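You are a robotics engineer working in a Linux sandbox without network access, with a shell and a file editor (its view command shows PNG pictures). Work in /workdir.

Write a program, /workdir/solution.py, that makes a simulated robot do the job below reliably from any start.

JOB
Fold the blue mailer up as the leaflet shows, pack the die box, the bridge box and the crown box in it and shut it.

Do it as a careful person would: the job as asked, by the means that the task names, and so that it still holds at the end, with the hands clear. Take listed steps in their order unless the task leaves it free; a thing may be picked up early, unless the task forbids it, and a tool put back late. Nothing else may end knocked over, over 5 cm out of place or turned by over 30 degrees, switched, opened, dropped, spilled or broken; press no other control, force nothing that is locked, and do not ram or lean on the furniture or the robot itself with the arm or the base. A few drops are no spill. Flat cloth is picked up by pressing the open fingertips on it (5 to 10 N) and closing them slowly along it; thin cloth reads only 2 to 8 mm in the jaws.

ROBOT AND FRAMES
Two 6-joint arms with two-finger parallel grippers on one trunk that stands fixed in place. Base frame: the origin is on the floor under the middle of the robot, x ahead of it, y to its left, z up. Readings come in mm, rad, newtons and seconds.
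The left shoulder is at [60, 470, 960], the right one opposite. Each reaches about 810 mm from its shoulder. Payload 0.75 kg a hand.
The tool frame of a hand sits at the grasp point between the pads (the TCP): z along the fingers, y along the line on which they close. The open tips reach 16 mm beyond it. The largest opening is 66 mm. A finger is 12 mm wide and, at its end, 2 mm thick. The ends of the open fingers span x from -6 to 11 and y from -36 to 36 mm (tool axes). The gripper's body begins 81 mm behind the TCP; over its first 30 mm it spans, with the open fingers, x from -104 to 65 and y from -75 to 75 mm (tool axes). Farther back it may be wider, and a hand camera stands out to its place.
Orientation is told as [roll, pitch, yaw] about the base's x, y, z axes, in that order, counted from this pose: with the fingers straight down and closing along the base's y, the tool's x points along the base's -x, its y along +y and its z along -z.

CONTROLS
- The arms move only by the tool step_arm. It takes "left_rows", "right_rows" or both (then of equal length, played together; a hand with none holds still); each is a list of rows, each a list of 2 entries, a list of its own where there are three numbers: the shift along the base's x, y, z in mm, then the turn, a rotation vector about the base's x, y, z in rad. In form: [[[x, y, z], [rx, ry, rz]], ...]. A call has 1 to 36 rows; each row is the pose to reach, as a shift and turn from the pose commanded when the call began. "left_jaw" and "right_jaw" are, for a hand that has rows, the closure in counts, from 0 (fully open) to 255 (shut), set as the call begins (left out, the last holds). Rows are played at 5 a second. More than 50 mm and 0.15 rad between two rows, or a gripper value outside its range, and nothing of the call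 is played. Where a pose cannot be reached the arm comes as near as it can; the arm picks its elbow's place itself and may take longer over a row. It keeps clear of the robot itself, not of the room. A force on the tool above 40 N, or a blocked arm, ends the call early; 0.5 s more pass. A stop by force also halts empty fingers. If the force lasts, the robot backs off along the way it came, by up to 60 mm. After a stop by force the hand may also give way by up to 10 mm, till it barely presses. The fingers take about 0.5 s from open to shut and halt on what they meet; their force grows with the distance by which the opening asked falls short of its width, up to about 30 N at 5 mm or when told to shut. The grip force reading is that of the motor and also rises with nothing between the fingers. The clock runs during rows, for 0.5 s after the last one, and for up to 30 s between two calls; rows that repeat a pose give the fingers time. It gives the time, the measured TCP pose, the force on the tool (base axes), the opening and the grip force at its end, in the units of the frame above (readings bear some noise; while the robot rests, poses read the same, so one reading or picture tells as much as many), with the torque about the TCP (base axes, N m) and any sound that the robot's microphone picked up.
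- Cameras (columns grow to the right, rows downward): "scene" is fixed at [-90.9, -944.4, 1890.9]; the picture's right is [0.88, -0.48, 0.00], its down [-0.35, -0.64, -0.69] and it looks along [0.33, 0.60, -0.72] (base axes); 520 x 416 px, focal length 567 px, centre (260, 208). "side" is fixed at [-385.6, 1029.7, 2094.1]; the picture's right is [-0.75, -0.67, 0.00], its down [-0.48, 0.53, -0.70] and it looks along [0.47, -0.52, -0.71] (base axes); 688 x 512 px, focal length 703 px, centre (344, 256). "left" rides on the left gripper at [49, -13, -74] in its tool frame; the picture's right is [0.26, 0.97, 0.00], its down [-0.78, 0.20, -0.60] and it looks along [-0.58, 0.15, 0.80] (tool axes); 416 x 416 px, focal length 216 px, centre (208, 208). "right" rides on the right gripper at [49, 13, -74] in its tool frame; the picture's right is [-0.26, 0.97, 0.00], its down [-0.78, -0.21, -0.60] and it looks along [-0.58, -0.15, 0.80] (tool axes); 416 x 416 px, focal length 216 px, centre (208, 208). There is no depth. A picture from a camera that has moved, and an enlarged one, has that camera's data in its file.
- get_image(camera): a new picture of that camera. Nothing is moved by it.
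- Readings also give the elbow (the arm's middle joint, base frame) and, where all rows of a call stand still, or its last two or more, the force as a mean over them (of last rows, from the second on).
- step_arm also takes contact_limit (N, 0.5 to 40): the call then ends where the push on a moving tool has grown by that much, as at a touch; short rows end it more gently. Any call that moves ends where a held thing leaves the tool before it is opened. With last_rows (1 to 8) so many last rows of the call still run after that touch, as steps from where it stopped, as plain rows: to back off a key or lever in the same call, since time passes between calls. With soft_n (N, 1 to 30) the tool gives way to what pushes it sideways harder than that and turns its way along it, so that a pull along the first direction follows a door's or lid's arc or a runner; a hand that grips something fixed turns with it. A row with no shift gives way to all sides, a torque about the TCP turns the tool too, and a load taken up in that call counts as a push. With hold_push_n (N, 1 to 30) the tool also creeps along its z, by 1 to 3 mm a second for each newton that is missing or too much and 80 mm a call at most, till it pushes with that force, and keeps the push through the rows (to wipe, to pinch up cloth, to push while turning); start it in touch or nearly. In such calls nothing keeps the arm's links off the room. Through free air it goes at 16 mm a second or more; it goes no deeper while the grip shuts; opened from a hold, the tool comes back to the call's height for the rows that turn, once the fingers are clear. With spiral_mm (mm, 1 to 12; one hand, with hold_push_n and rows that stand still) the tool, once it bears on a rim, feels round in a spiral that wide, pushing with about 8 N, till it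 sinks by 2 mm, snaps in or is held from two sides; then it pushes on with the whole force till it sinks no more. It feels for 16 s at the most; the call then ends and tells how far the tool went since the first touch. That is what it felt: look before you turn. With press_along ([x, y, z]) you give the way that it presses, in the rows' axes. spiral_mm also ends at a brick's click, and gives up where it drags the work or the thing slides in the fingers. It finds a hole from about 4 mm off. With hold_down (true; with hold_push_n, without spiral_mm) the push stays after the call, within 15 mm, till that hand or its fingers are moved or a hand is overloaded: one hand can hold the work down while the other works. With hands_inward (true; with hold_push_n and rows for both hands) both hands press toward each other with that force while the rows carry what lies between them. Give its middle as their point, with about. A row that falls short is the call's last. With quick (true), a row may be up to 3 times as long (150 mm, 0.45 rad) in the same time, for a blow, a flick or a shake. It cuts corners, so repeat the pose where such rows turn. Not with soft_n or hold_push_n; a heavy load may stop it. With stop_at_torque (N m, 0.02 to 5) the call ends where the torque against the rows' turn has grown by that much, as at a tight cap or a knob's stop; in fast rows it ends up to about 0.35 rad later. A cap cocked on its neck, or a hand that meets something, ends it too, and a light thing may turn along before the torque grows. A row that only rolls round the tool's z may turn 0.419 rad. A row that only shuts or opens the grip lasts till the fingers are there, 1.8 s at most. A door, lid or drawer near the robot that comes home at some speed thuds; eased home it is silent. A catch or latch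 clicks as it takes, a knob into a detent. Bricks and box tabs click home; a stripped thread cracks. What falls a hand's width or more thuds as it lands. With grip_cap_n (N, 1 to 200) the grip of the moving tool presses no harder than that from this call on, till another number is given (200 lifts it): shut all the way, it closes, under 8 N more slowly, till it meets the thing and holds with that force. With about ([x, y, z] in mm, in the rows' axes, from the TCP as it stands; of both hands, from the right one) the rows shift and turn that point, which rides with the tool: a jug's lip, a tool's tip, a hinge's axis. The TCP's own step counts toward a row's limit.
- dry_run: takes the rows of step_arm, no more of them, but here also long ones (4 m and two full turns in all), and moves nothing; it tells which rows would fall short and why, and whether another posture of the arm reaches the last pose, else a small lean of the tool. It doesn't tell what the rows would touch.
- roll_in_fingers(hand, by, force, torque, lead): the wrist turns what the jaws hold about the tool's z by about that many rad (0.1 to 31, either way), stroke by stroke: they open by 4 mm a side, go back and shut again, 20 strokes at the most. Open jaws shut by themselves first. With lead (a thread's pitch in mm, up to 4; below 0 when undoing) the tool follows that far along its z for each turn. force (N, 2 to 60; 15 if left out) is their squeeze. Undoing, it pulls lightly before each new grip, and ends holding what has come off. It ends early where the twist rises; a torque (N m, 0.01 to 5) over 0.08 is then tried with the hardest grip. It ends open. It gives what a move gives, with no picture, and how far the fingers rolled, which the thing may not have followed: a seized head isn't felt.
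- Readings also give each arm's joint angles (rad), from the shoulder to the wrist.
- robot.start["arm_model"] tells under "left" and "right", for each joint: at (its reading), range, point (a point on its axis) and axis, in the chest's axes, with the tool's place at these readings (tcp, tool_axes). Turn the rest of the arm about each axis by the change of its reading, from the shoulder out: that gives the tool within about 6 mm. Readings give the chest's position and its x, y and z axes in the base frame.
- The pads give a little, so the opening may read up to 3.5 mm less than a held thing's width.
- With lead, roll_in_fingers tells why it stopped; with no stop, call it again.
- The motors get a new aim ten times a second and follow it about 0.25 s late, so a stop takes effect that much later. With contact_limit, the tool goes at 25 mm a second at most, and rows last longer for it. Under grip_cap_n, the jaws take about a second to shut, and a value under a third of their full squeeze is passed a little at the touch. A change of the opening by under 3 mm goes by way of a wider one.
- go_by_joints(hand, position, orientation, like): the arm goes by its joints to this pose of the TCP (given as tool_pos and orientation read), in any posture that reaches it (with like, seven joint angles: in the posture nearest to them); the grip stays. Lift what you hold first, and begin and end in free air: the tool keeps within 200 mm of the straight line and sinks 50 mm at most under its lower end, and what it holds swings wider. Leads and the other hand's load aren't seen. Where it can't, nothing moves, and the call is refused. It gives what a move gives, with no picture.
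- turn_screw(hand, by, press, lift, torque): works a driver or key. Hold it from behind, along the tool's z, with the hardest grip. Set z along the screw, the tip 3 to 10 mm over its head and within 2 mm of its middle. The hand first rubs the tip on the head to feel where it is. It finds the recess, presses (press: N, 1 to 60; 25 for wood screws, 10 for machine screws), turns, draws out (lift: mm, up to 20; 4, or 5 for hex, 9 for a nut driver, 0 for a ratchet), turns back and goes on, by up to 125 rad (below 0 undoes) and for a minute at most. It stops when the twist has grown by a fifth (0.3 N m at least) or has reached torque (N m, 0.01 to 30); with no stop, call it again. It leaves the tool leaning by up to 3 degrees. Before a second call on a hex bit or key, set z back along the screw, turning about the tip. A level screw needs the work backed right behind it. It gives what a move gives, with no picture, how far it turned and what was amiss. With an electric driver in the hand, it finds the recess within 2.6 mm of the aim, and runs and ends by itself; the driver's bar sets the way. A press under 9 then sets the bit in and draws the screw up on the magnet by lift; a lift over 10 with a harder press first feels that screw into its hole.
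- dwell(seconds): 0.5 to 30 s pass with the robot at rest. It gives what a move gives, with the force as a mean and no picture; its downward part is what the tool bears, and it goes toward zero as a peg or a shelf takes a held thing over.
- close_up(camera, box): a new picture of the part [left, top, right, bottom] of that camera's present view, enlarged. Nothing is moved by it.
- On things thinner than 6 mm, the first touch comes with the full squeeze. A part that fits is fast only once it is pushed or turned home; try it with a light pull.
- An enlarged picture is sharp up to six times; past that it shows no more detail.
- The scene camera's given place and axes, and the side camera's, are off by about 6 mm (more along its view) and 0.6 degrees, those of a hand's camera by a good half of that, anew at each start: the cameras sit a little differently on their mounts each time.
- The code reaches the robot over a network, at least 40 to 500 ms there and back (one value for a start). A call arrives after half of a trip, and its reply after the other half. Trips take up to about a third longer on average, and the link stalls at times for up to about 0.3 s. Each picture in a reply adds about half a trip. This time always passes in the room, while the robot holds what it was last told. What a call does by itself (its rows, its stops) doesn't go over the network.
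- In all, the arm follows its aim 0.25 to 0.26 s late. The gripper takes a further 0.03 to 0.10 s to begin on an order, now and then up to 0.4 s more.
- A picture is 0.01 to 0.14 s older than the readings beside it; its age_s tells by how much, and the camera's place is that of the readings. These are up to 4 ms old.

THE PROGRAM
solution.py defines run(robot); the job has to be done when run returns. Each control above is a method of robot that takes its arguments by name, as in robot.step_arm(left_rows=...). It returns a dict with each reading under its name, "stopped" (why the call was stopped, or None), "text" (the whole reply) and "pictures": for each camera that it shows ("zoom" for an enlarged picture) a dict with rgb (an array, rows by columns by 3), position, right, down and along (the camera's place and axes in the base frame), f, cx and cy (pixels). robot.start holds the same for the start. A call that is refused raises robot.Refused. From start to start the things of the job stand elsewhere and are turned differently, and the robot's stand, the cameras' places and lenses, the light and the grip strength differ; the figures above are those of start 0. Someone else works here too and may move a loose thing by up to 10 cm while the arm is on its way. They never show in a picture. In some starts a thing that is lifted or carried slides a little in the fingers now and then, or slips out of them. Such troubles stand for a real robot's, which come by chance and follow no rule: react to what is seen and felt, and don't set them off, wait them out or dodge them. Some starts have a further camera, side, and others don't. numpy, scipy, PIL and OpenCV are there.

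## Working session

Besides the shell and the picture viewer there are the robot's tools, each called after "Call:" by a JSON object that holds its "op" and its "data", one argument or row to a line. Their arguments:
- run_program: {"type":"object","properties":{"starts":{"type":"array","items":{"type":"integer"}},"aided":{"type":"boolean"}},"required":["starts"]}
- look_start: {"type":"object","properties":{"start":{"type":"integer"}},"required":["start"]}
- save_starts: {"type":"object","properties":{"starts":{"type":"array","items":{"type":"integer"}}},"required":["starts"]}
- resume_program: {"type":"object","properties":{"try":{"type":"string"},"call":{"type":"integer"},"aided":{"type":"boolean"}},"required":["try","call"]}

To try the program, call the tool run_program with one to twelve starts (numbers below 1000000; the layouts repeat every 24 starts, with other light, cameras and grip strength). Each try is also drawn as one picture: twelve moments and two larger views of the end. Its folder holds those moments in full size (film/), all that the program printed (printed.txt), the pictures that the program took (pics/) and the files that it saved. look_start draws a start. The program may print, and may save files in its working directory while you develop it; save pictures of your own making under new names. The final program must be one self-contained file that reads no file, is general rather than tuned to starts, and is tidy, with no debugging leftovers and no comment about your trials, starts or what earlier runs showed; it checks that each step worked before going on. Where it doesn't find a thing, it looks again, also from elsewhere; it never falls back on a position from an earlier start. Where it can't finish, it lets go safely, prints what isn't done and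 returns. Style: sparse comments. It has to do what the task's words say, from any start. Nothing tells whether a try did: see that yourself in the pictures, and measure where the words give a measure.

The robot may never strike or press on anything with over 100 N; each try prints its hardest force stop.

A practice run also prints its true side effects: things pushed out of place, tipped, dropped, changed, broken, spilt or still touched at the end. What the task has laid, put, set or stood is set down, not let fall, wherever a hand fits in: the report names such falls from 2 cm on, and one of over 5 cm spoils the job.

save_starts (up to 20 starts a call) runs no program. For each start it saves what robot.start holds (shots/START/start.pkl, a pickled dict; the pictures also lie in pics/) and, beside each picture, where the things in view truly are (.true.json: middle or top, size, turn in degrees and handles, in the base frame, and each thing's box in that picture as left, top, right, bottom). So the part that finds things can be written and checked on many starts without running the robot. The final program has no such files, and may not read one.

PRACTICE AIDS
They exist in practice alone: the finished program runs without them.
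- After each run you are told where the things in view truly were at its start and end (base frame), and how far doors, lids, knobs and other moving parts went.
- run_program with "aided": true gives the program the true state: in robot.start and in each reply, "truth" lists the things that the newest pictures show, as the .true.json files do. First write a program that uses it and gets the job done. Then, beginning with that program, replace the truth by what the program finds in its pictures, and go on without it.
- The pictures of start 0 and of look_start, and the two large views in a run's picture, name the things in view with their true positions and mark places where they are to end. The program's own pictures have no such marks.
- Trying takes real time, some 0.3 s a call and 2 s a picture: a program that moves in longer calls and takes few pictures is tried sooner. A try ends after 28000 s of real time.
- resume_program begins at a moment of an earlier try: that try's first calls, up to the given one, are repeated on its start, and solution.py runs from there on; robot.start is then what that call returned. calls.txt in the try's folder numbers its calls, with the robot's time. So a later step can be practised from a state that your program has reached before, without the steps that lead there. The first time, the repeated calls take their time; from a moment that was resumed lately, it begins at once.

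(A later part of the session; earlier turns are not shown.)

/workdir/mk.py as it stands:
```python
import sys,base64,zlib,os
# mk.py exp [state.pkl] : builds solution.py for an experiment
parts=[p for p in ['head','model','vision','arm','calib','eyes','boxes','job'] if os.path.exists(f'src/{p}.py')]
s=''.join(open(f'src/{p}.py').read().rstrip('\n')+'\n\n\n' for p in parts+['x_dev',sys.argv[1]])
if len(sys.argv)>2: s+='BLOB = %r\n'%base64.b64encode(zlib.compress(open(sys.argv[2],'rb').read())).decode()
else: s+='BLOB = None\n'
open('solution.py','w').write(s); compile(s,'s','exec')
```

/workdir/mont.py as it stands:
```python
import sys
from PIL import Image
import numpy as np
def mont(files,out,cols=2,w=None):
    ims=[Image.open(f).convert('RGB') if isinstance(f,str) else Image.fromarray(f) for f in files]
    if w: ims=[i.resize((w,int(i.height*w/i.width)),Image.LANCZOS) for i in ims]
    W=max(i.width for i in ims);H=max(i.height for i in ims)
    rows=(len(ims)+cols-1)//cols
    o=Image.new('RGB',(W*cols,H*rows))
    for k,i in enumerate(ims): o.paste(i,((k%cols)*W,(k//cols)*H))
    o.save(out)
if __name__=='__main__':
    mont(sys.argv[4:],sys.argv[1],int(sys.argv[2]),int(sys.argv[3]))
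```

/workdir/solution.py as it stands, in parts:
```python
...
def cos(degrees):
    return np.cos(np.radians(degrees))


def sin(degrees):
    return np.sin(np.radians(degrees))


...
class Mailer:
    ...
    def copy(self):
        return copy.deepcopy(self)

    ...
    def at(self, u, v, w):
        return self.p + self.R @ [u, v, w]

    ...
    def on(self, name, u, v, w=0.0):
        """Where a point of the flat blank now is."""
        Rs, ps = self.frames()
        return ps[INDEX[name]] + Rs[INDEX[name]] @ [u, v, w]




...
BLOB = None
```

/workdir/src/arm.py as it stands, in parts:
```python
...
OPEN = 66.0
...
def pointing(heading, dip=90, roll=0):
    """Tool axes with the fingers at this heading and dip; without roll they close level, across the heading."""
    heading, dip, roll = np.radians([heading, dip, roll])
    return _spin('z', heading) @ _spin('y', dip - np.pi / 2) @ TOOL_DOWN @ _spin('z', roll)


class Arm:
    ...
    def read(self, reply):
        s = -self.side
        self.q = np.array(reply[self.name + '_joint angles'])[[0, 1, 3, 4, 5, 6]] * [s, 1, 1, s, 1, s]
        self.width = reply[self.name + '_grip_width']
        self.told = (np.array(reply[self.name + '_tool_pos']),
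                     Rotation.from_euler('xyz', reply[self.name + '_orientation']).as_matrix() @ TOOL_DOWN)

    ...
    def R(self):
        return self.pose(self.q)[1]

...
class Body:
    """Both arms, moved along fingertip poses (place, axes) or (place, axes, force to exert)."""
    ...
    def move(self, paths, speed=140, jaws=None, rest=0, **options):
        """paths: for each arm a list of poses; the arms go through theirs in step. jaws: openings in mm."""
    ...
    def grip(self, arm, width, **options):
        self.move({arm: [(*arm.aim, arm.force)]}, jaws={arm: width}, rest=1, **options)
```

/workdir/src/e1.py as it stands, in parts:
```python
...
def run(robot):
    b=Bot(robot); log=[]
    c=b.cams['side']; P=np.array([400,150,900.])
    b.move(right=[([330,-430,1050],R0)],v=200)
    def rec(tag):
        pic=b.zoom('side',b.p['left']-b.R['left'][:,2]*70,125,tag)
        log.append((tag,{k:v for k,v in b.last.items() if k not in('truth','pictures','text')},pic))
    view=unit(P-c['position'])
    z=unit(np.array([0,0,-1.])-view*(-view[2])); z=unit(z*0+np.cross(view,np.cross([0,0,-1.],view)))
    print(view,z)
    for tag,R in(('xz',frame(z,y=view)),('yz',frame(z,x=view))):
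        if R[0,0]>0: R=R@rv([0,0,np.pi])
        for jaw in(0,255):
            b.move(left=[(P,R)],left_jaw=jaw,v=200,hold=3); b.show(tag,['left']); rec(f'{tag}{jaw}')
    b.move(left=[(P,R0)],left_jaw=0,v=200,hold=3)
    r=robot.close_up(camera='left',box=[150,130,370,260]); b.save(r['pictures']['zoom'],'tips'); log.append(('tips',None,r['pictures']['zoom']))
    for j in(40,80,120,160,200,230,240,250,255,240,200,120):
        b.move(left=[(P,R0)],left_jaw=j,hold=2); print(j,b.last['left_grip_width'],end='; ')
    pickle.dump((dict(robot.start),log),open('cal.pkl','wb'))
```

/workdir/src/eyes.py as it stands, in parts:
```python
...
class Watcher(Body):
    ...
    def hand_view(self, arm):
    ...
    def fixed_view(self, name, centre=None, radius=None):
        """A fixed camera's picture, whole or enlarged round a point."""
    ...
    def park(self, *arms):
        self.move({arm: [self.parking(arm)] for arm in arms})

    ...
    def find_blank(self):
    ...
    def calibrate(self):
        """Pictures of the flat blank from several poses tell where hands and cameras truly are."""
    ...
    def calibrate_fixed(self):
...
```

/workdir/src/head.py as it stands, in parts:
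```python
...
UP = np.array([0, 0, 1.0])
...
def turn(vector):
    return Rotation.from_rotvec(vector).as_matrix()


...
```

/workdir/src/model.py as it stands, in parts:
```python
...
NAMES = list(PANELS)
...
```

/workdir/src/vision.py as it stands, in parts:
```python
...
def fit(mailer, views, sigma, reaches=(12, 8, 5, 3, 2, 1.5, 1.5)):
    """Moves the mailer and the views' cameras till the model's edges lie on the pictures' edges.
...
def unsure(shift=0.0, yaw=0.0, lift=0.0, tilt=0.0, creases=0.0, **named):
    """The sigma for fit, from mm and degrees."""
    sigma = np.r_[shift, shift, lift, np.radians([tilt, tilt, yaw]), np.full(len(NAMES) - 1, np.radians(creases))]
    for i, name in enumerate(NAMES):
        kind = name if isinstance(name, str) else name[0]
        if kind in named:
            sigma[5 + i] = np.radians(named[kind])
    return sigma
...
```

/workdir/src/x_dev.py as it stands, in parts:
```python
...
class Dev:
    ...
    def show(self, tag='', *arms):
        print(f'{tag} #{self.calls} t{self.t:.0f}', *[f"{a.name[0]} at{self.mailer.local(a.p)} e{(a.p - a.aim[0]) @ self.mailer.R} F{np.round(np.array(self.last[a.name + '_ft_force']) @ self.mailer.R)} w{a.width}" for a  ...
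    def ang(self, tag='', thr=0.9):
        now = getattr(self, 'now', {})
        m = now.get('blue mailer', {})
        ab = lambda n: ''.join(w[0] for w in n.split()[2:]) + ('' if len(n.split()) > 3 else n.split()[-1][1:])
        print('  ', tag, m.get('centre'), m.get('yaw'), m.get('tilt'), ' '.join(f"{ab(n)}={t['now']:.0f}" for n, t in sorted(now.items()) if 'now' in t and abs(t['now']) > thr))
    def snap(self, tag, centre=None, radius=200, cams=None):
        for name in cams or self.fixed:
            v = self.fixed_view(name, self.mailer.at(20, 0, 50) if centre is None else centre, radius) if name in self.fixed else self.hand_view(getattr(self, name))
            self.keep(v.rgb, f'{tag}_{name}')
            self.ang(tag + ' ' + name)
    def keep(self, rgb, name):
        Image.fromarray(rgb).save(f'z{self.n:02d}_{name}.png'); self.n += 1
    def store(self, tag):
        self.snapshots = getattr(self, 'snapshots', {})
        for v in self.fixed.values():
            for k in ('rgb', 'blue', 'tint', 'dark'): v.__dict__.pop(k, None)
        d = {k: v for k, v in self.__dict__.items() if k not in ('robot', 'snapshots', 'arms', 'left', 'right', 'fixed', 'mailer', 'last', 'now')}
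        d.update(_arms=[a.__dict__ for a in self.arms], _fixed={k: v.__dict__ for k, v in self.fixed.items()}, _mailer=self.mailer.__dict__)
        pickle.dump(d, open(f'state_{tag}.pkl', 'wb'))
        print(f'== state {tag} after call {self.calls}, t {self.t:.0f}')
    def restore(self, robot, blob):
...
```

Call:
{"op": "run_program", "data": {
  "starts": [4,1],
  "aided": true
}}

```text
start 4: the program crashed; ended at 54 s after 24 calls; force stops 0; side effects: none; picture: runs/016_start4/film.png
truly, at the start (base frame, mm): blue mailer middle [378.0, 133.0, 741.0], turned -71.0 degrees; die box middle [531.0, -130.0, 755.0], turned -53.0 degrees; blue mailer inside top [382.0, 134.0, 743.0], turned -71.0 degrees; bridge box middle [458.0, -174.0, 754.0], turned -59.0 degrees; crown box middle [390.0, -216.0, 754.0], turned -65.0 degrees; dispatch board middle [463.0, -171.0, 742.0], turned -59.0 degrees; blue mailer front wall middle [295.0, 104.0, 741.0], turned to 0.0 degrees (shut 90.0, open 0.0); blue mailer right inner wall middle [442.0, -48.0, 741.0], turned to 0.0 degrees (shut 90.0, open 0.0); blue mailer left front ear middle [259.0, 208.0, 741.0], turned to -0.0 degrees (shut 90.0, open 0.0); blue mailer left outer wall middle [338.0, 247.0, 741.0], turned to -0.0 degrees (shut 90.0, open 0.0); blue mailer right wall top middle [430.0, -15.0, 741.0], turned to 0.0 degrees (shut 90.0, open 0.0); blue mailer left wall top middle [327.0, 281.0, 741.0], turned to 0.0 degrees (shut 90.0, open 0.0); blue mailer right front ear middle [332.0, 0.0, 741.0], turned to -0.0 degrees (shut 90.0, open 0.0); blue mailer back wall middle [463.0, 162.0, 741.0], turned to -0.0 degrees (shut 90.0, open 0.0); blue mailer left back ear middle [425.0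, 266.0, 741.0], turned to 0.0 degrees (shut 90.0, open 0.0); blue mailer right outer wall middle [418.0, 19.0, 741.0], turned to -0.0 degrees (shut 90.0, open 0.0)
truly, at the end (base frame, mm): blue mailer middle [378.0, 133.0, 741.0], turned -71.0 degrees; die box middle [531.0, -130.0, 755.0], turned -53.0 degrees; blue mailer inside top [382.0, 134.0, 743.0], turned -71.0 degrees; bridge box middle [458.0, -174.0, 754.0], turned -59.0 degrees; crown box middle [390.0, -216.0, 754.0], turned -65.0 degrees; folded teal shirt middle [479.0, 593.0, 769.0], turned -89.0 degrees; folded teal shirt middle [486.0, 596.0, 749.0], turned -91.0 degrees; blue mailer left inner wall middle [315.0, 314.0, 741.0], turned to 0.0 degrees (shut 90.0, open 0.0); dispatch board middle [463.0, -171.0, 742.0], turned -59.0 degrees; blue mailer left wall top middle [327.0, 281.0, 741.0], turned to 0.0 degrees (shut 90.0, open 0.0); blue mailer left back ear middle [425.0, 266.0, 741.0], turned to 0.0 degrees (shut 90.0, open 0.0); blue mailer left outer wall middle [338.0, 247.0, 741.0], turned to -0.0 degrees (shut 90.0, open 0.0); blue mailer left lid wing middle [512.0, 287.0, 741.0], turned to 0.0 degrees (shut 90.0, open 0.0); blue mailer left front ear middle [259.0, 208.0, 741.0], turned to -0.0 degrees (shut 90.0, open 0.0); blue mailer right inner wall middle [442.0, -48.0, 741.0], turned to 0.0 degrees (shut 90.0, open 0.0); blue mailer right wall top middle [430.0, -15.0, 741.0], turned to 0.0 degrees (shut 90.0, open 0.0)
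truly, parts that move: blue mailer front wall turns from 90 (shut) to 0 (open) degrees: 0 at the start, 0 to 0 on the way, 0 at the end; blue mailer right inner wall turns from 90 (shut) to 0 (open) degrees: 0 at the start, 0 to 0 on the way, 0 at the end; blue mailer left front ear turns from 90 (shut) to 0 (open) degrees: -0 at the start, -0 to -0 on the way, -0 at the end; blue mailer left outer wall turns from 90 (shut) to 0 (open) degrees: -0 at the start, -0 to -0 on the way, -0 at the end; blue mailer right wall top turns from 90 (shut) to 0 (open) degrees: 0 at the start, 0 to 0 on the way, 0 at the end; blue mailer left wall top turns from 90 (shut) to 0 (open) degrees: 0 at the start, 0 to 0 on the way, 0 at the end; blue mailer right front ear turns from 90 (shut) to 0 (open) degrees: -0 at the start, -0 to -0 on the way, -0 at the end; blue mailer back wall turns from 90 (shut) to 0 (open) degrees: -0 at the start, -0 to -0 on the way, -0 at the end
[384.  128.  741.5] 18.0
 #8 t19 l at[ 63.9 126.9 138.9] e[-0.1  0.  -0.4] F[-5.  8. -0.] w65.9
 #9 t19 r at[ -22.8 -139.7  138.7] e[-0.   0.5 -0.6] F[-18. -12.  -2.] w65.8
 #11 t25 l at[ 39.9 158.5 119.5] e[2.  0.2 0. ] F[ 8. -5. -3.] w65.9
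 #12 t25 r at[ -72.1 -116.8  123.4] e[-0.1  0.5  0.3] F[ 9.  6. -2.] w65.8
 #14 t32 l at[119.8 143.7 120.1] e[-0.2  1.2 -0.6] F[-8.  6.  1.] w65.9
 #15 t32 r at[ -35.3 -173.3  121. ] e[-1.9 -0.4 -0.5] F[-11.  -7.  -0.] w65.8
 #17 t38 l at[ 51.2 158.3 122.3] e[-0.4 -0.2  0.7] F[ 7. -6. -2.] w65.9
 #18 t38 r at[ -11.5 -189.   117.2] e[0.6 0.2 1.2] F[12.  5. -3.] w65.8
 #20 t44 l at[ 15.2  91.3 139.1] e[ 0.4  1.4 -0.1] F[-5.  9. -1.] w65.9
 #21 t44 r at[ -51.8 -122.6  132.8] e[-1.2 -0.1 -1.3] F[-13. -11.  -1.] w65.8
calibration misfit [0.5 0.5 0.3 0.7 0.4 0.6 0.7 0.5 0.6 0.5]
[383.5 124.4 741.5] 18.326657690851807
[ 0.1  0.  -0.3 -3.6 -2.5 -6.5] [-1.5 -0.5  4.4]
[-0.1  0.   0.2 -3.3  1.5  2. ] [1.3 0.8 0.2]
{'scene', 'side'}
Traceback (most recent call last):
  File "solution.py", line 855, in run
    b.park(*b.arms); b.calibrate_fixed(); print(b.trusted); b.store('cal')
                                                            ~~~~~~~^^^^^^^
  File "solution.py", line 832, in store
    pickle.dump(d, open(f'state_{tag}.pkl', 'wb'))
    ~~~~~~~~~~~^^^^^^^^^^^^^^^^^^^^^^^^^^^^^^^^^^^
_pickle.PicklingError: Can't pickle <class '<run_path>.X'>: import of module '<run_path>' failed

start 1: the program crashed; ended at 50 s after 24 calls; force stops 0; side effects: none; picture: runs/016_start1/film.png
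truly, at the start (base frame, mm): blue mailer middle [328.0, 133.0, 741.0], turned -82.0 degrees; die box middle [509.0, -193.0, 755.0], turned 163.0 degrees; blue mailer inside top [332.0, 134.0, 743.0], turned -82.0 degrees; bridge box middle [542.0, -114.0, 754.0], turned 157.0 degrees; crown box middle [573.0, -40.0, 754.0], turned 151.0 degrees; blue mailer back wall middle [416.0, 146.0, 741.0], turned to -0.0 degrees (shut 90.0, open 0.0); blue mailer right inner wall middle [354.0, -57.0, 741.0], turned to 0.0 degrees (shut 90.0, open 0.0); blue mailer left back ear middle [400.0, 254.0, 741.0], turned to 0.0 degrees (shut 90.0, open 0.0); blue mailer right wall top middle [349.0, -22.0, 741.0], turned to 0.0 degrees (shut 90.0, open 0.0); blue mailer lid middle [503.0, 157.0, 741.0], turned to -0.0 degrees (shut 90.0, open 0.0); blue mailer left outer wall middle [312.0, 253.0, 741.0], turned to -0.0 degrees (shut 90.0, open 0.0); blue mailer right back ear middle [430.0, 36.0, 741.0], turned to 0.0 degrees (shut 90.0, open 0.0); blue mailer right outer wall middle [344.0, 14.0, 741.0], turned to -0.0 degrees (shut 90.0, open 0.0); blue mailer front wall middle [240.0, 121.0, 741.0], turned to -0.0 degrees (shut 90.0, open 0.0); blue mailer left lid wing middle [489.0, 257.0, 741.0], turned to 0.0 degrees (shut 90.0, open 0.0); blue mailer left wall top middle [307.0, 289.0, 741.0], turned to 0.0 degrees (shut 90.0, open 0.0)
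truly, at the end (base frame, mm): blue mailer middle [328.0, 133.0, 741.0], turned -82.0 degrees; die box middle [509.0, -193.0, 755.0], turned 163.0 degrees; blue mailer inside top [332.0, 134.0, 743.0], turned -82.0 degrees; bridge box middle [542.0, -114.0, 754.0], turned 157.0 degrees; crown box middle [573.0, -40.0, 754.0], turned 151.0 degrees; folded teal shirt middle [479.0, 643.0, 769.0], turned -89.0 degrees; folded teal shirt middle [486.0, 646.0, 749.0], turned -91.0 degrees; blue mailer left inner wall middle [302.0, 324.0, 741.0], turned to 0.0 degrees (shut 90.0, open 0.0); blue mailer left wall top middle [307.0, 289.0, 741.0], turned to 0.0 degrees (shut 90.0, open 0.0); blue mailer left outer wall middle [312.0, 253.0, 741.0], turned to -0.0 degrees (shut 90.0, open 0.0); blue mailer left back ear middle [400.0, 254.0, 741.0], turned to 0.0 degrees (shut 90.0, open 0.0); blue mailer left lid wing middle [489.0, 257.0, 741.0], turned to 0.0 degrees (shut 90.0, open 0.0); blue mailer left front ear middle [226.0, 231.0, 741.0], turned to -0.0 degrees (shut 90.0, open 0.0); dispatch board middle [540.0, -119.0, 742.0], turned 157.0 degrees; blue mailer right inner wall middle [354.0, -57.0, 741.0], turned to 0.0 degrees (shut 90.0, open 0.0); blue mailer right wall top middle [349.0, -22.0, 741.0], turned to 0.0 degrees (shut 90.0, open 0.0)
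truly, parts that move: blue mailer back wall turns from 90 (shut) to 0 (open) degrees: -0 at the start, -0 to -0 on the way, -0 at the end; blue mailer right inner wall turns from 90 (shut) to 0 (open) degrees: 0 at the start, 0 to 0 on the way, 0 at the end; blue mailer left back ear turns from 90 (shut) to 0 (open) degrees: 0 at the start, 0 to 0 on the way, 0 at the end; blue mailer right wall top turns from 90 (shut) to 0 (open) degrees: 0 at the start, 0 to 0 on the way, 0 at the end; blue mailer lid turns from 90 (shut) to 0 (open) degrees: -0 at the start, -0 to -0 on the way, -0 at the end; blue mailer left outer wall turns from 90 (shut) to 0 (open) degrees: -0 at the start, -0 to -0 on the way, -0 at the end; blue mailer right back ear turns from 90 (shut) to 0 (open) degrees: 0 at the start, 0 to 0 on the way, 0 at the end; blue mailer right outer wall turns from 90 (shut) to 0 (open) degrees: -0 at the start, -0 to -0 on the way, -0 at the end
[332.  144.  741.5] 6.000000000000001
 #8 t18 l at[ 35.3 137.6 138.7] e[-0.9  0.2 -0.6] F[-7.  6. -0.] w65.9
 #9 t18 r at[   6.3 -142.6  139.1] e[-0.5 -0.6 -0.2] F[-11. -16.  -2.] w65.9
 #11 t24 l at[  4.8 162.7 118.6] e[ 0.6 -0.  -0.8] F[ 8. -2. -4.] w65.9
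 #12 t24 r at[ -46.1 -129.6  123.1] e[-0.1  0.1  0.1] F[ 7.  9. -3.] w65.9
 #14 t30 l at[ 87.  166.  120.5] e[-0.7  1.7 -0.1] F[-6.  4.  0.] w65.9
 #15 t30 r at[   2.6 -176.3  121.6] e[-0.6 -0.2  0.1] F[-8. -8.  1.] w65.9
 #17 t36 l at[ 17.1 165.1 122. ] e[-0.5 -0.6  0.3] F[ 7. -4. -1.] w65.9
 #18 t36 r at[  27.4 -187.8  115.6] e[-0.1 -0.1 -0.3] F[ 6.  9. -4.] w65.9
 #20 t42 l at[ -5.   90.7 138.9] e[-0.8 -0.2 -0.4] F[-3.  7. -1.] w65.9
 #21 t42 r at[ -24.8 -131.6  133.2] e[-0.8 -1.2 -0.9] F[ -8. -13.  -1.] w65.9
calibration misfit [0.5 0.5 0.8 0.8 0.8 0.6 0.4 0.6 1.3 0.3]
[333.6 130.8 741.5] 7.658284720561832
[ 1.5 -0.2  0.  -4.3 -1.4  1.6] [ 0.4 -0.9 -6.6]
[ 0.4 -0.1  0.1 -1.6 -1.  -1.7] [ 1.3 -0.2 -3. ]
{'side', 'scene'}
Traceback (most recent call last):
  File "solution.py", line 855, in run
    b.park(*b.arms); b.calibrate_fixed(); print(b.trusted); b.store('cal')
                                                            ~~~~~~~^^^^^^^
  File "solution.py", line 832, in store
    pickle.dump(d, open(f'state_{tag}.pkl', 'wb'))
    ~~~~~~~~~~~^^^^^^^^^^^^^^^^^^^^^^^^^^^^^^^^^^^
_pickle.PicklingError: Can't pickle <class '<run_path>.X'>: import of module '<run_path>' failed
```

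```bash
cd /workdir
cat > src/e4.py <<'E'
class X(Dev, Watcher): pass
def run(robot):
    if BLOB: b = X.__new__(X).restore(robot, BLOB)
    else:
        b = X(robot); b.find_blank(); b.calibrate(); b.park(*b.arms); b.calibrate_fixed(); b.store('cal')
    m = b.mailer; L, Rr = b.arms; yaw = np.degrees(m.yaw)
    RR = pointing(70, 50); RL = pointing(yaw - 90, 55, -90)
    low = lambda p, R, w=OPEN: (p - R[:, 1] * np.sign(-R[2, 1]) * (w / 2 + 1), R)
    b.move({L: [low(m.at(0, 232, 50), RL), low(m.at(0, 232, 6), RL)], Rr: [(m.at(0, -60, 60), RR), (m.at(0, -60, 10), RR)]}, jaws={Rr: 40}); b.show('above')
    b.move({L: [low(m.at(0, 232, -2.5), RL)], Rr: [(m.at(0, -60, 4), RR), (m.at(0, -60, 4), RR, [0, 0, -10])]}, speed=30); b.show('down')
    b.move({L: [low(m.at(0, 219, -1.5), RL)]}, speed=30); b.show('in', L)
    arc = lambda a, r, v0=160.25: m.at(0, v0 + r * cos(a), r * sin(a))
    b.move({L: [low(arc(a, 59), RL) for a in (8, 16, 24, 32)]}, speed=50); b.show('32', L); b.snap('32', m.at(0, 150, 30), 120, ['scene'])
    b.move({L: [low(arc(a, 59), RL) for a in range(40, 101, 10)]}, speed=60); b.show('100', L); b.snap('100', m.at(0, 150, 30), 120, ['scene'])
    b.move({L: [low(arc(100, 78), RL), low(arc(55, 90), RL)]}); b.snap('rest', m.at(0, 150, 30), 120, ['scene'])
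    a = b.now['blue mailer left inner wall']['now']; t = b.now['blue mailer left wall top']['now']
    m['inner', 1], m['top', 1] = a, t
    RP = pointing(yaw - 90, a + t, -90)
    b.move({L: [(m.on(('inner', 1), 0, 240), RP), (m.on(('inner', 1), 0, 198), RP)]}); b.grip(L, 0); b.show('pinch', L)
    b.move({Rr: [(m.at(0, -60, 4), RR), (m.at(0, -60, 30), RR)]}); b.store('pinched')
    def pinched(o):
        k = m.copy(); k['outer', 1] = o
        return k.on(('inner', 1), 0, 198), pointing(yaw - 90, a + t + o, -90)
    for os_ in ((4, 8), (12, 16), (23, 30)):
        b.move({L: [pinched(o) for o in os_]}, speed=50); b.snap(f'unheld{os_[-1]}', m.at(0, 50, 30), 200, ['scene'])
    b.show('', L)
    b.move({L: [pinched(o) for o in (40, 50, 60, 70, 80, 90)]}, speed=80); b.snap('90', m.at(0, 50, 30), 200, ['scene'])
    b.grip(L, OPEN); b.move({L: [(L.p - 50 * L.R[:, 2], L.R)]}); b.snap('free', m.at(0, 50, 30), 200, ['scene'])
E
python mk.py e4
```

```text
(no output)
```

Call:
{"op": "run_program", "data": {
  "starts": [22],
  "aided": true
}}

```text
start 22: the program crashed; ended at 74 s after 34 calls; force stops 1, the hardest at 44 N; side effects: case mailer is still touched; shirt pile is still touched; picture: runs/017_start22/film.png
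truly, at the start (base frame, mm): blue mailer middle [374.0, 163.0, 741.0], turned -80.0 degrees; die box middle [587.0, -188.0, 755.0], turned -87.0 degrees; blue mailer inside top [378.0, 164.0, 743.0], turned -80.0 degrees; bridge box middle [502.0, -183.0, 754.0], turned -94.0 degrees; crown box middle [422.0, -178.0, 754.0], turned -100.0 degrees; blue mailer front wall middle [286.0, 148.0, 741.0], turned to 0.0 degrees (shut 90.0, open 0.0); blue mailer right front ear middle [306.0, 40.0, 741.0], turned to -0.0 degrees (shut 90.0, open 0.0); blue mailer right outer wall middle [395.0, 44.0, 741.0], turned to -0.0 degrees (shut 90.0, open 0.0); blue mailer right wall top middle [401.0, 9.0, 741.0], turned to 0.0 degrees (shut 90.0, open 0.0); blue mailer back wall middle [461.0, 179.0, 741.0], turned to 0.0 degrees (shut 90.0, open 0.0); blue mailer left front ear middle [268.0, 256.0, 741.0], turned to -0.0 degrees (shut 90.0, open 0.0); blue mailer right back ear middle [479.0, 70.0, 741.0], turned to 0.0 degrees (shut 90.0, open 0.0); blue mailer left outer wall middle [353.0, 282.0, 741.0], turned to -0.0 degrees (shut 90.0, open 0.0); blue mailer right inner wall middle [407.0, -26.0, 741.0], turned to 0.0 degrees (shut 90.0, open 0.0); blue mailer left wall top middle [346.0, 318.0, 741.0], turned to 0.0 degrees (shut 90.0, open 0.0); blue mailer left back ear middle [441.0, 287.0, 741.0], turned to 0.0 degrees (shut 90.0, open 0.0)
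truly, at the end (base frame, mm): blue mailer middle [374.0, 164.0, 741.0], turned -80.0 degrees; die box middle [587.0, -188.0, 755.0], turned -87.0 degrees; blue mailer inside top [378.0, 165.0, 743.0], turned -80.0 degrees; bridge box middle [502.0, -183.0, 754.0], turned -94.0 degrees; crown box middle [422.0, -178.0, 754.0], turned -100.0 degrees; blue mailer right outer wall middle [394.0, 45.0, 742.0], turned to 0.0 degrees (shut 90.0, open 0.0); blue mailer left inner wall middle [340.0, 353.0, 742.0], turned to -0.0 degrees (shut 90.0, open 0.0); blue mailer right wall top middle [401.0, 9.0, 742.0], turned to -0.0 degrees (shut 90.0, open 0.0); blue mailer right front ear middle [306.0, 41.0, 742.0], turned to 0.0 degrees (shut 90.0, open 0.0); blue mailer left wall top middle [347.0, 319.0, 742.0], turned to 0.0 degrees (shut 90.0, open 0.0); blue mailer right back ear middle [479.0, 71.0, 742.0], turned to 0.0 degrees (shut 90.0, open 0.0); blue mailer front wall middle [286.0, 149.0, 742.0], turned to 0.1 degrees (shut 90.0, open 0.0); blue mailer back wall middle [461.0, 179.0, 741.0], turned to -0.0 degrees (shut 90.0, open 0.0); blue mailer left outer wall middle [353.0, 283.0, 742.0], turned to 0.0 degrees (shut 90.0, open 0.0); blue mailer right inner wall middle [407.0, -25.0, 742.0], turned to -0.0 degrees (shut 90.0, open 0.0); blue mailer left back ear middle [441.0, 287.0, 742.0], turned to 0.0 degrees (shut 90.0, open 0.0)
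truly, parts that move: blue mailer front wall turns from 90 (shut) to 0 (open) degrees: 0 at the start, 0 to 0.1 on the way, 0.1 at the end; blue mailer right front ear turns from 90 (shut) to 0 (open) degrees: -0 at the start, -0 to -0 on the way, 0 at the end; blue mailer right outer wall turns from 90 (shut) to 0 (open) degrees: -0 at the start, -0 to -0 on the way, 0 at the end; blue mailer right wall top turns from 90 (shut) to 0 (open) degrees: 0 at the start, 0 to 0 on the way, -0 at the end; blue mailer back wall turns from 90 (shut) to 0 (open) degrees: 0 at the start, 0 to 0 on the way, -0 at the end; blue mailer left front ear turns from 90 (shut) to 0 (open) degrees: -0 at the start, -0 to -0 on the way, -0 at the end; blue mailer right back ear turns from 90 (shut) to 0 (open) degrees: 0 at the start, 0 to 0 on the way, 0 at the end; blue mailer left outer wall turns from 90 (shut) to 0 (open) degrees: -0 at the start, -0 to 0.3 on the way, 0 at the end
calibration misfit [0.7 0.6 0.9 1.  0.9 0.9 0.6 1.3 0.9 0.6]
== state cal after call 24, t 52
above #25 t60 l at[  0.1 204.7  25.7] e[0.1 0.6 0.2] F[-2.  2.  4.] w66.1 r at[ -2.3 -58.4  10.4] e[-2.3  1.6  0.4] F[-8. -9.  5.] w40.1
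down #26 t61 l at[  1.7 204.8  18. ] e[1.7 0.7 1. ] F[-5.  6. 16.] w66.0 r at[ -1.6 -58.1   4.6] e[-1.6  1.9  0.6] F[-1. -0. 13.] w39.6
in #27 t63 l at[  3.9 195.8  18.4] e[3.9 4.6 0.4] F[-3.  6.  3.] w66.1
32 #28 t65 l at[ -0.  183.   50.5] e[-0.   0.5 -0.3] F[-1.  1. -6.] w66.1
   32 scene [374.0, 163.0, 741.0] -80.0 0 
100 #30 t68 l at[ -0.1 122.4  77.3] e[-0.1  0.2 -0.3] F[-5.  3.  3.] w66.1
   100 scene [374.0, 163.0, 741.0] -80.0 0 
   rest scene [374.0, 163.0, 741.0] -80.0 0 
   !! stopped in row 8 (left hand): the force on the tool passed its limit at 44 N (the readings are from after the stop); the commanded pose is now the measured one None []
Traceback (most recent call last):
  File "solution.py", line 864, in run
    b.move({L: [(m.on(('inner', 1), 0, 240), RP), (m.on(('inner', 1), 0, 198), RP)]}); b.grip(L, 0); b.show('pinch', L)
    ~~~~~~^^^^^^^^^^^^^^^^^^^^^^^^^^^^^^^^^^^^^^^^^^^^^^^^^^^^^^^^^^^^^^^^^^^^^^^^^^^
  File "solution.py", line 556, in move
    self.play(poses, options)
    ~~~~~~~~~^^^^^^^^^^^^^^^^
  File "solution.py", line 579, in play
    raise Trouble(f"a move was cut short: {reply['stopped'] or short[0]}")
<run_path>.Trouble: a move was cut short: stopped in row 8 (left hand): the force on the tool passed its limit at 44 N (the readings are from after the stop); the commanded pose is now the measured one
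```

```bash
cd /workdir && ls runs/017_start22 && python mont.py pics/m1.png 3 420 runs/017_start22/z0*.png; cat runs/017_start22/calls.txt | tail -14 | cut -c1-160
```

```text
calls.txt
film
film.png
pics
printed.txt
solution.py
state_cal.pkl
z00_32_scene.png
z01_100_scene.png
z02_rest_scene.png
21 46.2 s get_image
22 52.4 s step_arm
23 52.8 s close_up
24 53.8 s close_up
25 59.5 s step_arm
26 61.4 s step_arm
27 62.9 s step_arm
28 64.7 s step_arm
29 65.1 s close_up
30 67.7 s step_arm
31 68.1 s close_up
32 70.2 s step_arm
33 70.5 s close_up
34 73.3 s step_arm
```

View /workdir/pics/m1.png

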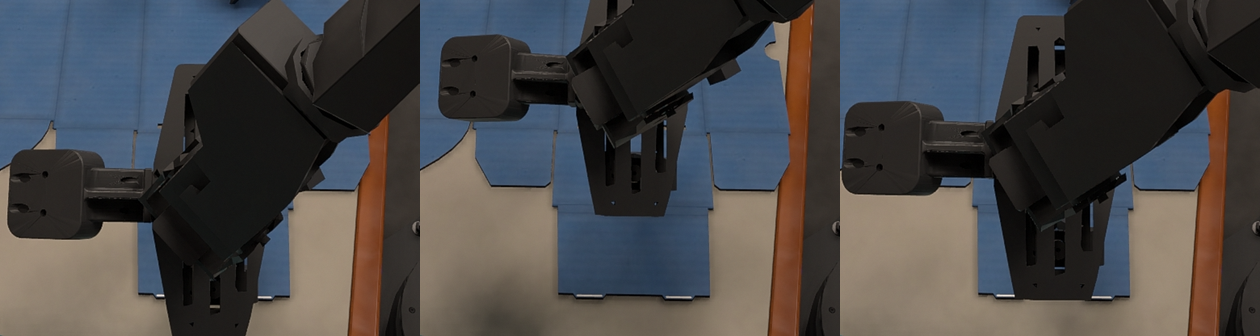

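```bash
cd /workdir && python - <<'E'
s=open('src/e4.py').read()
s=s.replace("""    b.move({L: [low(m.at(0, 219, -1.5), RL)]}, speed=30); b.show('in', L)""","""    F = lambda a, n: m.R @ [0, -n * cos(a), -n * sin(a)]
    b.move({L: [(*low(m.at(0, 222, -1.5), RL), F(0, 3)), (*low(m.at(0, 222, -1.2), RL), F(0, 9))]}, speed=30); b.show('in', L)""")
s=s.replace("[low(arc(a, 59), RL) for a in (8, 16, 24, 32)]","[(*low(arc(a, 62), RL), F(a, 9)) for a in (4, 8, 16, 24, 32)]")
s=s.replace("[low(arc(a, 59), RL) for a in range(40, 101, 10)]","[(*low(arc(a, 62), RL), F(a, 5)) for a in range(40, 101, 10)]")
s=s.replace("    m['inner', 1], m['top', 1] = a, t\n","    m['inner', 1], m['top', 1] = a, t\n    if a + t < 40: return\n")
s=s.replace("['scene']","['side']")
open('src/e4.py','w').write(s)
E
python mk.py e4 runs/017_start22/state_cal.pkl
```

```text
(no output)
```

Call:
{"op": "resume_program", "data": {
  "try": "017_start22",
  "call": 24,
  "aided": true
}}

```text
start 22: the program ran to its end; ended at 70 s after 9 calls; force stops 0; side effects: case mailer is still touched; picture: runs/018_start22/film.png
truly, at the start (base frame, mm): blue mailer middle [374.0, 163.0, 741.0], turned -80.0 degrees; die box middle [587.0, -188.0, 755.0], turned -87.0 degrees; blue mailer inside top [378.0, 164.0, 743.0], turned -80.0 degrees; bridge box middle [502.0, -183.0, 754.0], turned -94.0 degrees; crown box middle [422.0, -178.0, 754.0], turned -100.0 degrees; blue mailer front wall middle [286.0, 148.0, 741.0], turned to 0.0 degrees (shut 90.0, open 0.0); blue mailer right front ear middle [306.0, 40.0, 741.0], turned to -0.0 degrees (shut 90.0, open 0.0); blue mailer right outer wall middle [395.0, 44.0, 741.0], turned to -0.0 degrees (shut 90.0, open 0.0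); blue mailer right wall top middle [401.0, 9.0, 741.0], turned to 0.0 degrees (shut 90.0, open 0.0); blue mailer back wall middle [461.0, 179.0, 741.0], turned to 0.0 degrees (shut 90.0, open 0.0); blue mailer left front ear middle [268.0, 256.0, 741.0], turned to -0.0 degrees (shut 90.0, open 0.0); blue mailer right back ear middle [479.0, 70.0, 741.0], turned to 0.0 degrees (shut 90.0, open 0.0); blue mailer left outer wall middle [353.0, 282.0, 741.0], turned to -0.0 degrees (shut 90.0, open 0.0); blue mailer right inner wall middle [407.0, -26.0, 741.0], turned to 0.0 degrees (shut 90.0, open 0.0); blue mailer left wall top middle [346.0, 318.0, 741.0], turned to 0.0 degrees (shut 90.0, open 0.0); blue mailer left back ear middle [441.0, 287.0, 741.0], turned to 0.0 degrees (shut 90.0, open 0.0)
truly, at the end (base frame, mm): blue mailer middle [377.0, 159.0, 741.0], turned -80.0 degrees; die box middle [587.0, -188.0, 755.0], turned -87.0 degrees; blue mailer inside top [381.0, 160.0, 743.0], turned -80.0 degrees; bridge box middle [502.0, -183.0, 754.0], turned -94.0 degrees; crown box middle [422.0, -178.0, 754.0], turned -100.0 degrees; blue mailer right outer wall middle [398.0, 40.0, 742.0], turned to 0.1 degrees (shut 90.0, open 0.0); blue mailer right wall top middle [405.0, 5.0, 742.0], turned to -0.0 degrees (shut 90.0, open 0.0); blue mailer right front ear middle [310.0, 35.0, 742.0], turned to 0.0 degrees (shut 90.0, open 0.0); blue mailer right back ear middle [483.0, 66.0, 742.0], turned to 0.0 degrees (shut 90.0, open 0.0); blue mailer left inner wall middle [343.0, 348.0, 742.0], turned to 2.9 degrees (shut 90.0, open 0.0); blue mailer front wall middle [290.0, 143.0, 742.0], turned to 0.1 degrees (shut 90.0, open 0.0); blue mailer left wall top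 middle [349.0, 313.0, 742.0], turned to -1.6 degrees (shut 90.0, open 0.0); blue mailer back wall middle [465.0, 175.0, 741.0], turned to 0.0 degrees (shut 90.0, open 0.0); blue mailer right inner wall middle [411.0, -30.0, 742.0], turned to -0.0 degrees (shut 90.0, open 0.0); blue mailer left outer wall middle [355.0, 278.0, 742.0], turned to 0.2 degrees (shut 90.0, open 0.0); blue mailer left back ear middle [444.0, 283.0, 742.0], turned to 0.0 degrees (shut 90.0, open 0.0)
truly, parts that move: blue mailer front wall turns from 90 (shut) to 0 (open) degrees: 0 at the start, 0 to 0.1 on the way, 0.1 at the end; blue mailer right front ear turns from 90 (shut) to 0 (open) degrees: -0 at the start, -0 to -0 on the way, 0 at the end; blue mailer right outer wall turns from 90 (shut) to 0 (open) degrees: -0 at the start, -0 to 0.1 on the way, 0.1 at the end; blue mailer right wall top turns from 90 (shut) to 0 (open) degrees: 0 at the start, 0 to 0 on the way, -0 at the end; blue mailer back wall turns from 90 (shut) to 0 (open) degrees: 0 at the start, 0 to 0 on the way, 0 at the end; blue mailer left front ear turns from 90 (shut) to 0 (open) degrees: -0 at the start, -0 to -0 on the way, 0 at the end; blue mailer right back ear turns from 90 (shut) to 0 (open) degrees: 0 at the start, 0 to 0 on the way, 0 at the end; blue mailer left outer wall turns from 90 (shut) to 0 (open) degrees: -0 at the start, -0 to 0.2 on the way, 0.2 at the end
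above #25 t58 l at[  0.9 204.9  24.5] e[ 0.9  0.8 -1. ] F[-1.  2.  3.] w66.1 r at[ -1.4 -58.6  10.2] e[-1.4  1.4  0.2] F[-9. -9.  5.] w40.0
down #26 t59 l at[  0.1 204.4  17.8] e[0.1 0.3 0.8] F[-6.  5. 15.] w65.8 r at[ -1.7 -57.6   4.9] e[-1.7  2.4  0.9] F[-3. -5. 13.] w40.0
in #27 t61 l at[  4.2 191.7  20.5] e[ 4.2 -2.4  2.2] F[-3. 16. -3.] w66.1
32 #28 t63 l at[  3.9 181.5  53.9] e[ 3.9 -3.5  1.6] F[ 2.  9. -2.] w66.1
   32 side [377.0, 159.0, 741.0] -80.0 0 liw=18 lwt=14
100 #30 t66 l at[ -1.9 128.7  74.1] e[-1.9  7.1 -6.5] F[-5.  4.  1.] w66.1
   100 side [377.0, 159.0, 741.0] -80.0 0 liw=3 lwt=-2
   rest side [377.0, 159.0, 741.0] -80.0 0 liw=3 lwt=-2
```

```bash
cd /workdir && python - <<'E'
s=open('src/e4.py').read()
a=s.index("    b.move({L: [low(m.at(0, 232, -2.5)"); z=s.index("    b.move({L: [low(arc(100, 78)")
s=s[:a]+"""    F = lambda a, n: m.R @ [0, -n * cos(a), -n * sin(a)]
    H = lambda a, n: (m.at(0, -60, 4.5), RR, -14 * UP - F(a, n) * [1, 1, 0])
    b.move({L: [(*low(m.at(0, 230, -1.5), RL), -2 * UP)], Rr: [(m.at(0, -60, 4.5), RR), H(0, 0)]}, speed=30); b.show('down')
    b.move({L: [(*low(m.at(0, 223, -1.5), RL), F(0, 3) - 2 * UP), (*low(m.at(0, 223, -1.5), RL), F(0, 10) - 3 * UP)], Rr: [H(0, 2), H(0, 10)]}, speed=30); b.show('in')
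    arc = lambda a, r, v0=159: m.at(0, v0 + r * cos(a), r * sin(a))
    for aa in ((4, 8, 16, 24, 32, 40, 48), (56, 64, 72), (80, 90, 100)):
        b.move({L: [(*low(arc(a, 64), RL), F(a, 10)) for a in aa], Rr: [H(a, 10) for a in aa]}, speed=60); b.show(str(aa[-1])); b.snap('a', m.at(0, 150, 30), 120, ['side'])
    b.move({L: [low(arc(100, 66), RL)], Rr: [H(0, 0)]})
"""+s[z:]
open('src/e4.py','w').write(s)
E
python mk.py e4 runs/017_start22/state_cal.pkl
```

```text
(no output)
```

Call:
{"op": "resume_program", "data": {
  "try": "017_start22",
  "call": 24,
  "aided": true
}}

```text
start 22: the program ran to its end; ended at 74 s after 12 calls; force stops 0; side effects: case mailer is still touched; picture: runs/019_start22/film.png
truly, at the start (base frame, mm): blue mailer middle [374.0, 163.0, 741.0], turned -80.0 degrees; die box middle [587.0, -188.0, 755.0], turned -87.0 degrees; blue mailer inside top [378.0, 164.0, 743.0], turned -80.0 degrees; bridge box middle [502.0, -183.0, 754.0], turned -94.0 degrees; crown box middle [422.0, -178.0, 754.0], turned -100.0 degrees; blue mailer front wall middle [286.0, 148.0, 741.0], turned to 0.0 degrees (shut 90.0, open 0.0); blue mailer right front ear middle [306.0, 40.0, 741.0], turned to -0.0 degrees (shut 90.0, open 0.0); blue mailer right outer wall middle [395.0, 44.0, 741.0], turned to -0.0 degrees (shut 90.0, open 0.0); blue mailer right wall top middle [401.0, 9.0, 741.0], turned to 0.0 degrees (shut 90.0, open 0.0); blue mailer back wall middle [461.0, 179.0, 741.0], turned to 0.0 degrees (shut 90.0, open 0.0); blue mailer left front ear middle [268.0, 256.0, 741.0], turned to -0.0 degrees (shut 90.0, open 0.0); blue mailer right back ear middle [479.0, 70.0, 741.0], turned to 0.0 degrees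 (shut 90.0, open 0.0); blue mailer left outer wall middle [353.0, 282.0, 741.0], turned to -0.0 degrees (shut 90.0, open 0.0); blue mailer right inner wall middle [407.0, -26.0, 741.0], turned to 0.0 degrees (shut 90.0, open 0.0); blue mailer left wall top middle [346.0, 318.0, 741.0], turned to 0.0 degrees (shut 90.0, open 0.0); blue mailer left back ear middle [441.0, 287.0, 741.0], turned to 0.0 degrees (shut 90.0, open 0.0)
truly, at the end (base frame, mm): blue mailer middle [377.0, 145.0, 741.0], turned -81.0 degrees; die box middle [587.0, -188.0, 755.0], turned -87.0 degrees; blue mailer inside top [381.0, 146.0, 743.0], turned -81.0 degrees; bridge box middle [502.0, -183.0, 754.0], turned -94.0 degrees; crown box middle [422.0, -178.0, 754.0], turned -100.0 degrees; blue mailer right outer wall middle [397.0, 26.0, 742.0], turned to 0.1 degrees (shut 90.0, open 0.0); blue mailer front wall middle [290.0, 130.0, 742.0], turned to 0.2 degrees (shut 90.0, open 0.0); blue mailer left inner wall middle [347.0, 329.0, 760.0], turned to 25.1 degrees (shut 90.0, open 0.0); blue mailer right front ear middle [309.0, 22.0, 742.0], turned to 0.2 degrees (shut 90.0, open 0.0); blue mailer back wall middle [465.0, 160.0, 742.0], turned to -0.0 degrees (shut 90.0, open 0.0); blue mailer right wall top middle [403.0, -10.0, 742.0], turned to -0.0 degrees (shut 90.0, open 0.0); blue mailer left wall top middle [352.0, 300.0, 742.0], turned to 7.8 degrees (shut 90.0, open 0.0); blue mailer right back ear middle [482.0, 51.0, 742.0], turned to 0.3 degrees (shut 90.0, open 0.0); blue mailer left outer wall middle [358.0, 264.0, 742.0], turned to 0.0 degrees (shut 90.0, open 0.0); blue mailer right inner wall middle [409.0, -45.0, 742.0], turned to 0.0 degrees (shut 90.0, open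 0.0); blue mailer left front ear middle [273.0, 239.0, 742.0], turned to 0.0 degrees (shut 90.0, open 0.0)
truly, parts that move: blue mailer front wall turns from 90 (shut) to 0 (open) degrees: 0 at the start, 0 to 0.2 on the way, 0.2 at the end; blue mailer right front ear turns from 90 (shut) to 0 (open) degrees: -0 at the start, -0 to 0.2 on the way, 0.2 at the end; blue mailer right outer wall turns from 90 (shut) to 0 (open) degrees: -0 at the start, -0 to 0.5 on the way, 0.1 at the end; blue mailer right wall top turns from 90 (shut) to 0 (open) degrees: 0 at the start, -0.1 to 0 on the way, -0 at the end; blue mailer back wall turns from 90 (shut) to 0 (open) degrees: 0 at the start, 0 to 0 on the way, -0 at the end; blue mailer left front ear turns from 90 (shut) to 0 (open) degrees: -0 at the start, -0 to -0 on the way, 0 at the end; blue mailer right back ear turns from 90 (shut) to 0 (open) degrees: 0 at the start, 0 to 0.3 on the way, 0.3 at the end; blue mailer left outer wall turns from 90 (shut) to 0 (open) degrees: -0 at the start, -0.2 to 0.2 on the way, 0 at the end
above #25 t57 l at[ -0.4 205.   25.5] e[-0.4  0.8 -0. ] F[-2.  2.  4.] w66.1 r at[ -1.4 -59.1  10.5] e[-1.4  0.9  0.5] F[-9. -8.  5.] w40.0
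down #26 t60 l at[ -0.3 204.4  17.9] e[-0.3  2.3 -0.1] F[-7.  6. 13.] w65.8 r at[ -1.9 -58.4   5.5] e[-1.9  1.6  1. ] F[-1. -3. 15.] w39.9
in #27 t61 l at[  0.8 190.8  18.4] e[ 0.8 -4.4  0.4] F[-4. 16.  6.] w66.1 r at[ -9.1 -50.2   5.7] e[-9.1  9.8  1.2] F[ 5. -8. 15.] w40.9
48 #28 t64 l at[ -3.  168.6  65.7] e[-3.  -5.4 -1.4] F[ 1.  5. -4.] w66.1 r at[-16.4 -44.5   5.7] e[-16.4  15.5   1.2] F[ 5. -2. 13.] w40.1
   a side [371.0, 154.0, 741.0] -79.0 0 liw=23 lwt=21
72 #30 t66 l at[ -5.4 157.1  72.6] e[-5.4  6.2 -7.7] F[-3.  6.  0.] w66.1 r at[-17.  -45.5   5.3] e[-17.   14.5   0.8] F[ 8.  6. 12.] w40.0
   a side [371.0, 153.0, 741.0] -79.0 0 liw=31 lwt=25
100 #32 t69 l at[  4.9 143.   73.3] e[ 4.9 22.9 -9.3] F[-8. 14. 15.] w66.1 r at[-11.1 -53.2   5.4] e[-11.1   6.8   0.9] F[-2.  2. 17.] w40.1
   a side [377.0, 145.0, 741.0] -81.0 0 liw=52 lwt=10
   rest side [377.0, 145.0, 741.0] -81.0 0 liw=25 lwt=8
```

```bash
cd /workdir
cat >> src/x_dev.py <<'E'
    TRUE = {'front': 'front wall', 'back': 'back wall', 'lid': 'lid', 'tuck': 'tuck flap', 'front_ear': 'front ear', 'back_ear': 'back ear', 'wing': 'lid wing', 'outer': 'outer wall', 'top': 'wall top', 'inner': 'inner wall'}
    def true_name(self, n):
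        return 'blue mailer ' + (self.TRUE[n] if isinstance(n, str) else ('left ' if n[1] > 0 else 'right ') + self.TRUE[n[0]])
    def peek(self, tag, centre=None, radius=220, hands=None, save=True):
        m = self.mailer; T = {}; views = {}
        for name in list(self.fixed) + [a.name for a in (self.arms if hands is None else hands)]:
            views[name] = self.fixed_view(name, m.at(30, 0, 50) if centre is None else centre, radius) if name in self.fixed else self.hand_view(getattr(self, name))
            T.update(self.now)
        self.now = T; before = m.copy()
        for n in NAMES[1:]:
            t = T.get(self.true_name(n))
            if t: m[n] = t['now']
        t = T.get('blue mailer')
        if t:
            if not hasattr(self, 'bias'): self.bias = (m.p - t['centre'], m.yaw - np.radians(t['yaw']))
            m.p, m.R = np.r_[(t['centre'] + self.bias[0])[:2], 741.5], turn([0, 0, np.radians(t['yaw']) + self.bias[1]])
        if save:
            pickle.dump(dict(tag=tag, truth=T, before=before.__dict__, mailer=m.copy().__dict__, arms=[(a.q, a.offset, a.width) for a in self.arms],
                             views={k: {j: x for j, x in v.__dict__.items() if j not in ('blue', 'tint', 'dark')} for k, v in views.items()}), open(f'v{self.n:02d}_{tag}.pkl', 'wb'))
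            H = 416
            self.keep(np.hstack([cv2.resize(v.rgb, (v.width * H // v.height, H)) for v in views.values()]), tag)
        fit(m, list(views.values()), unsure(1.5, 0.7, creases=0.5), reaches=(4, 3, 2, 1.5))
        self.ang(tag); self.T = T
E
cat > src/e5.py <<'E'
class X(Dev, Watcher): pass
def run(robot):
    b = X.__new__(X).restore(robot, BLOB)
    m = b.mailer; L, Rr = b.arms; yaw = np.degrees(m.yaw); b.peek('0', hands=[], save=False)
    RR = pointing(70, 50); RL = pointing(yaw - 90, 50, -90)
    low = lambda p, R, w=OPEN: (p - R[:, 1] * np.sign(-R[2, 1]) * (w / 2 + 1), R)
    F = lambda a, n: m.R @ [0, -n * cos(a), -n * sin(a)]
    H = lambda n: (m.at(0, -60, 5), RR, -n * UP)
    b.move({L: [low(m.at(0, 230, 50), RL), low(m.at(0, 230, 6), RL)], Rr: [(m.at(0, -60, 60), RR), (m.at(0, -60, 10), RR)]}, jaws={Rr: 40}); b.show('above')
    b.move({L: [(*low(m.at(0, 230, -1.5), RL), -1 * UP)], Rr: [H(0), H(22)]}, speed=30); b.show('down')
    b.move({L: [(*low(m.at(0, 223, -1.5), RL), F(0, 2) - 1 * UP), (*low(m.at(0, 223, -1.5), RL), F(0, 7) - 2 * UP)]}, speed=30); b.show('in')
    arc = lambda a, r, v0=157: m.at(0, v0 + r * cos(a), r * sin(a))
    b.move({L: [(*low(arc(a, 66), RL), F(0, n)) for a, n in ((4, 7), (10, 7), (20, 7), (30, 6), (40, 5), (50, 4), (60, 3), (70, 2), (80, 0))]}, speed=60); b.show('up'); b.peek('up', hands=[])
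    b.move({L: [low(arc(70, 85), RL), low(arc(35, 95), RL)], Rr: [H(10)]}); b.peek('rest')
    a, t = m['inner', 1], m['top', 1]
    if a + t < 25: return
    RP = pointing(yaw - 90, max(a + t, 50), -90)
    b.move({L: [(m.on(('inner', 1), 0, 235), RP), (m.on(('inner', 1), 0, 205), RP)]}); b.grip(L, 0); b.show('pinch', L); b.peek('pinch', hands=[])
    b.move({Rr: [H(0), (m.at(0, -60, 30), RR)]}); b.store('pinched')
    k = m.copy(); a, t = m['inner', 1], m['top', 1]
    def pinched(o):
        k['outer', 1] = o
        return k.on(('inner', 1), 0, 205), pointing(yaw - 90, a + t + o, -90)
    for os_ in ((4, 8), (12, 16), (23, 30)):
        b.move({L: [pinched(o) for o in os_]}, speed=50); b.peek(f'unheld{os_[-1]}', hands=[]); print(b.T['blue mailer'])
    b.show('', L)
    b.move({L: [pinched(o) for o in (40, 50, 60)]}, speed=80); b.peek('60', hands=[])
    b.grip(L, OPEN); b.move({L: [(L.p - 50 * L.R[:, 2], L.R)]}); b.peek('free')
E
python mk.py e5 runs/017_start22/state_cal.pkl
```

```text
(no output)
```

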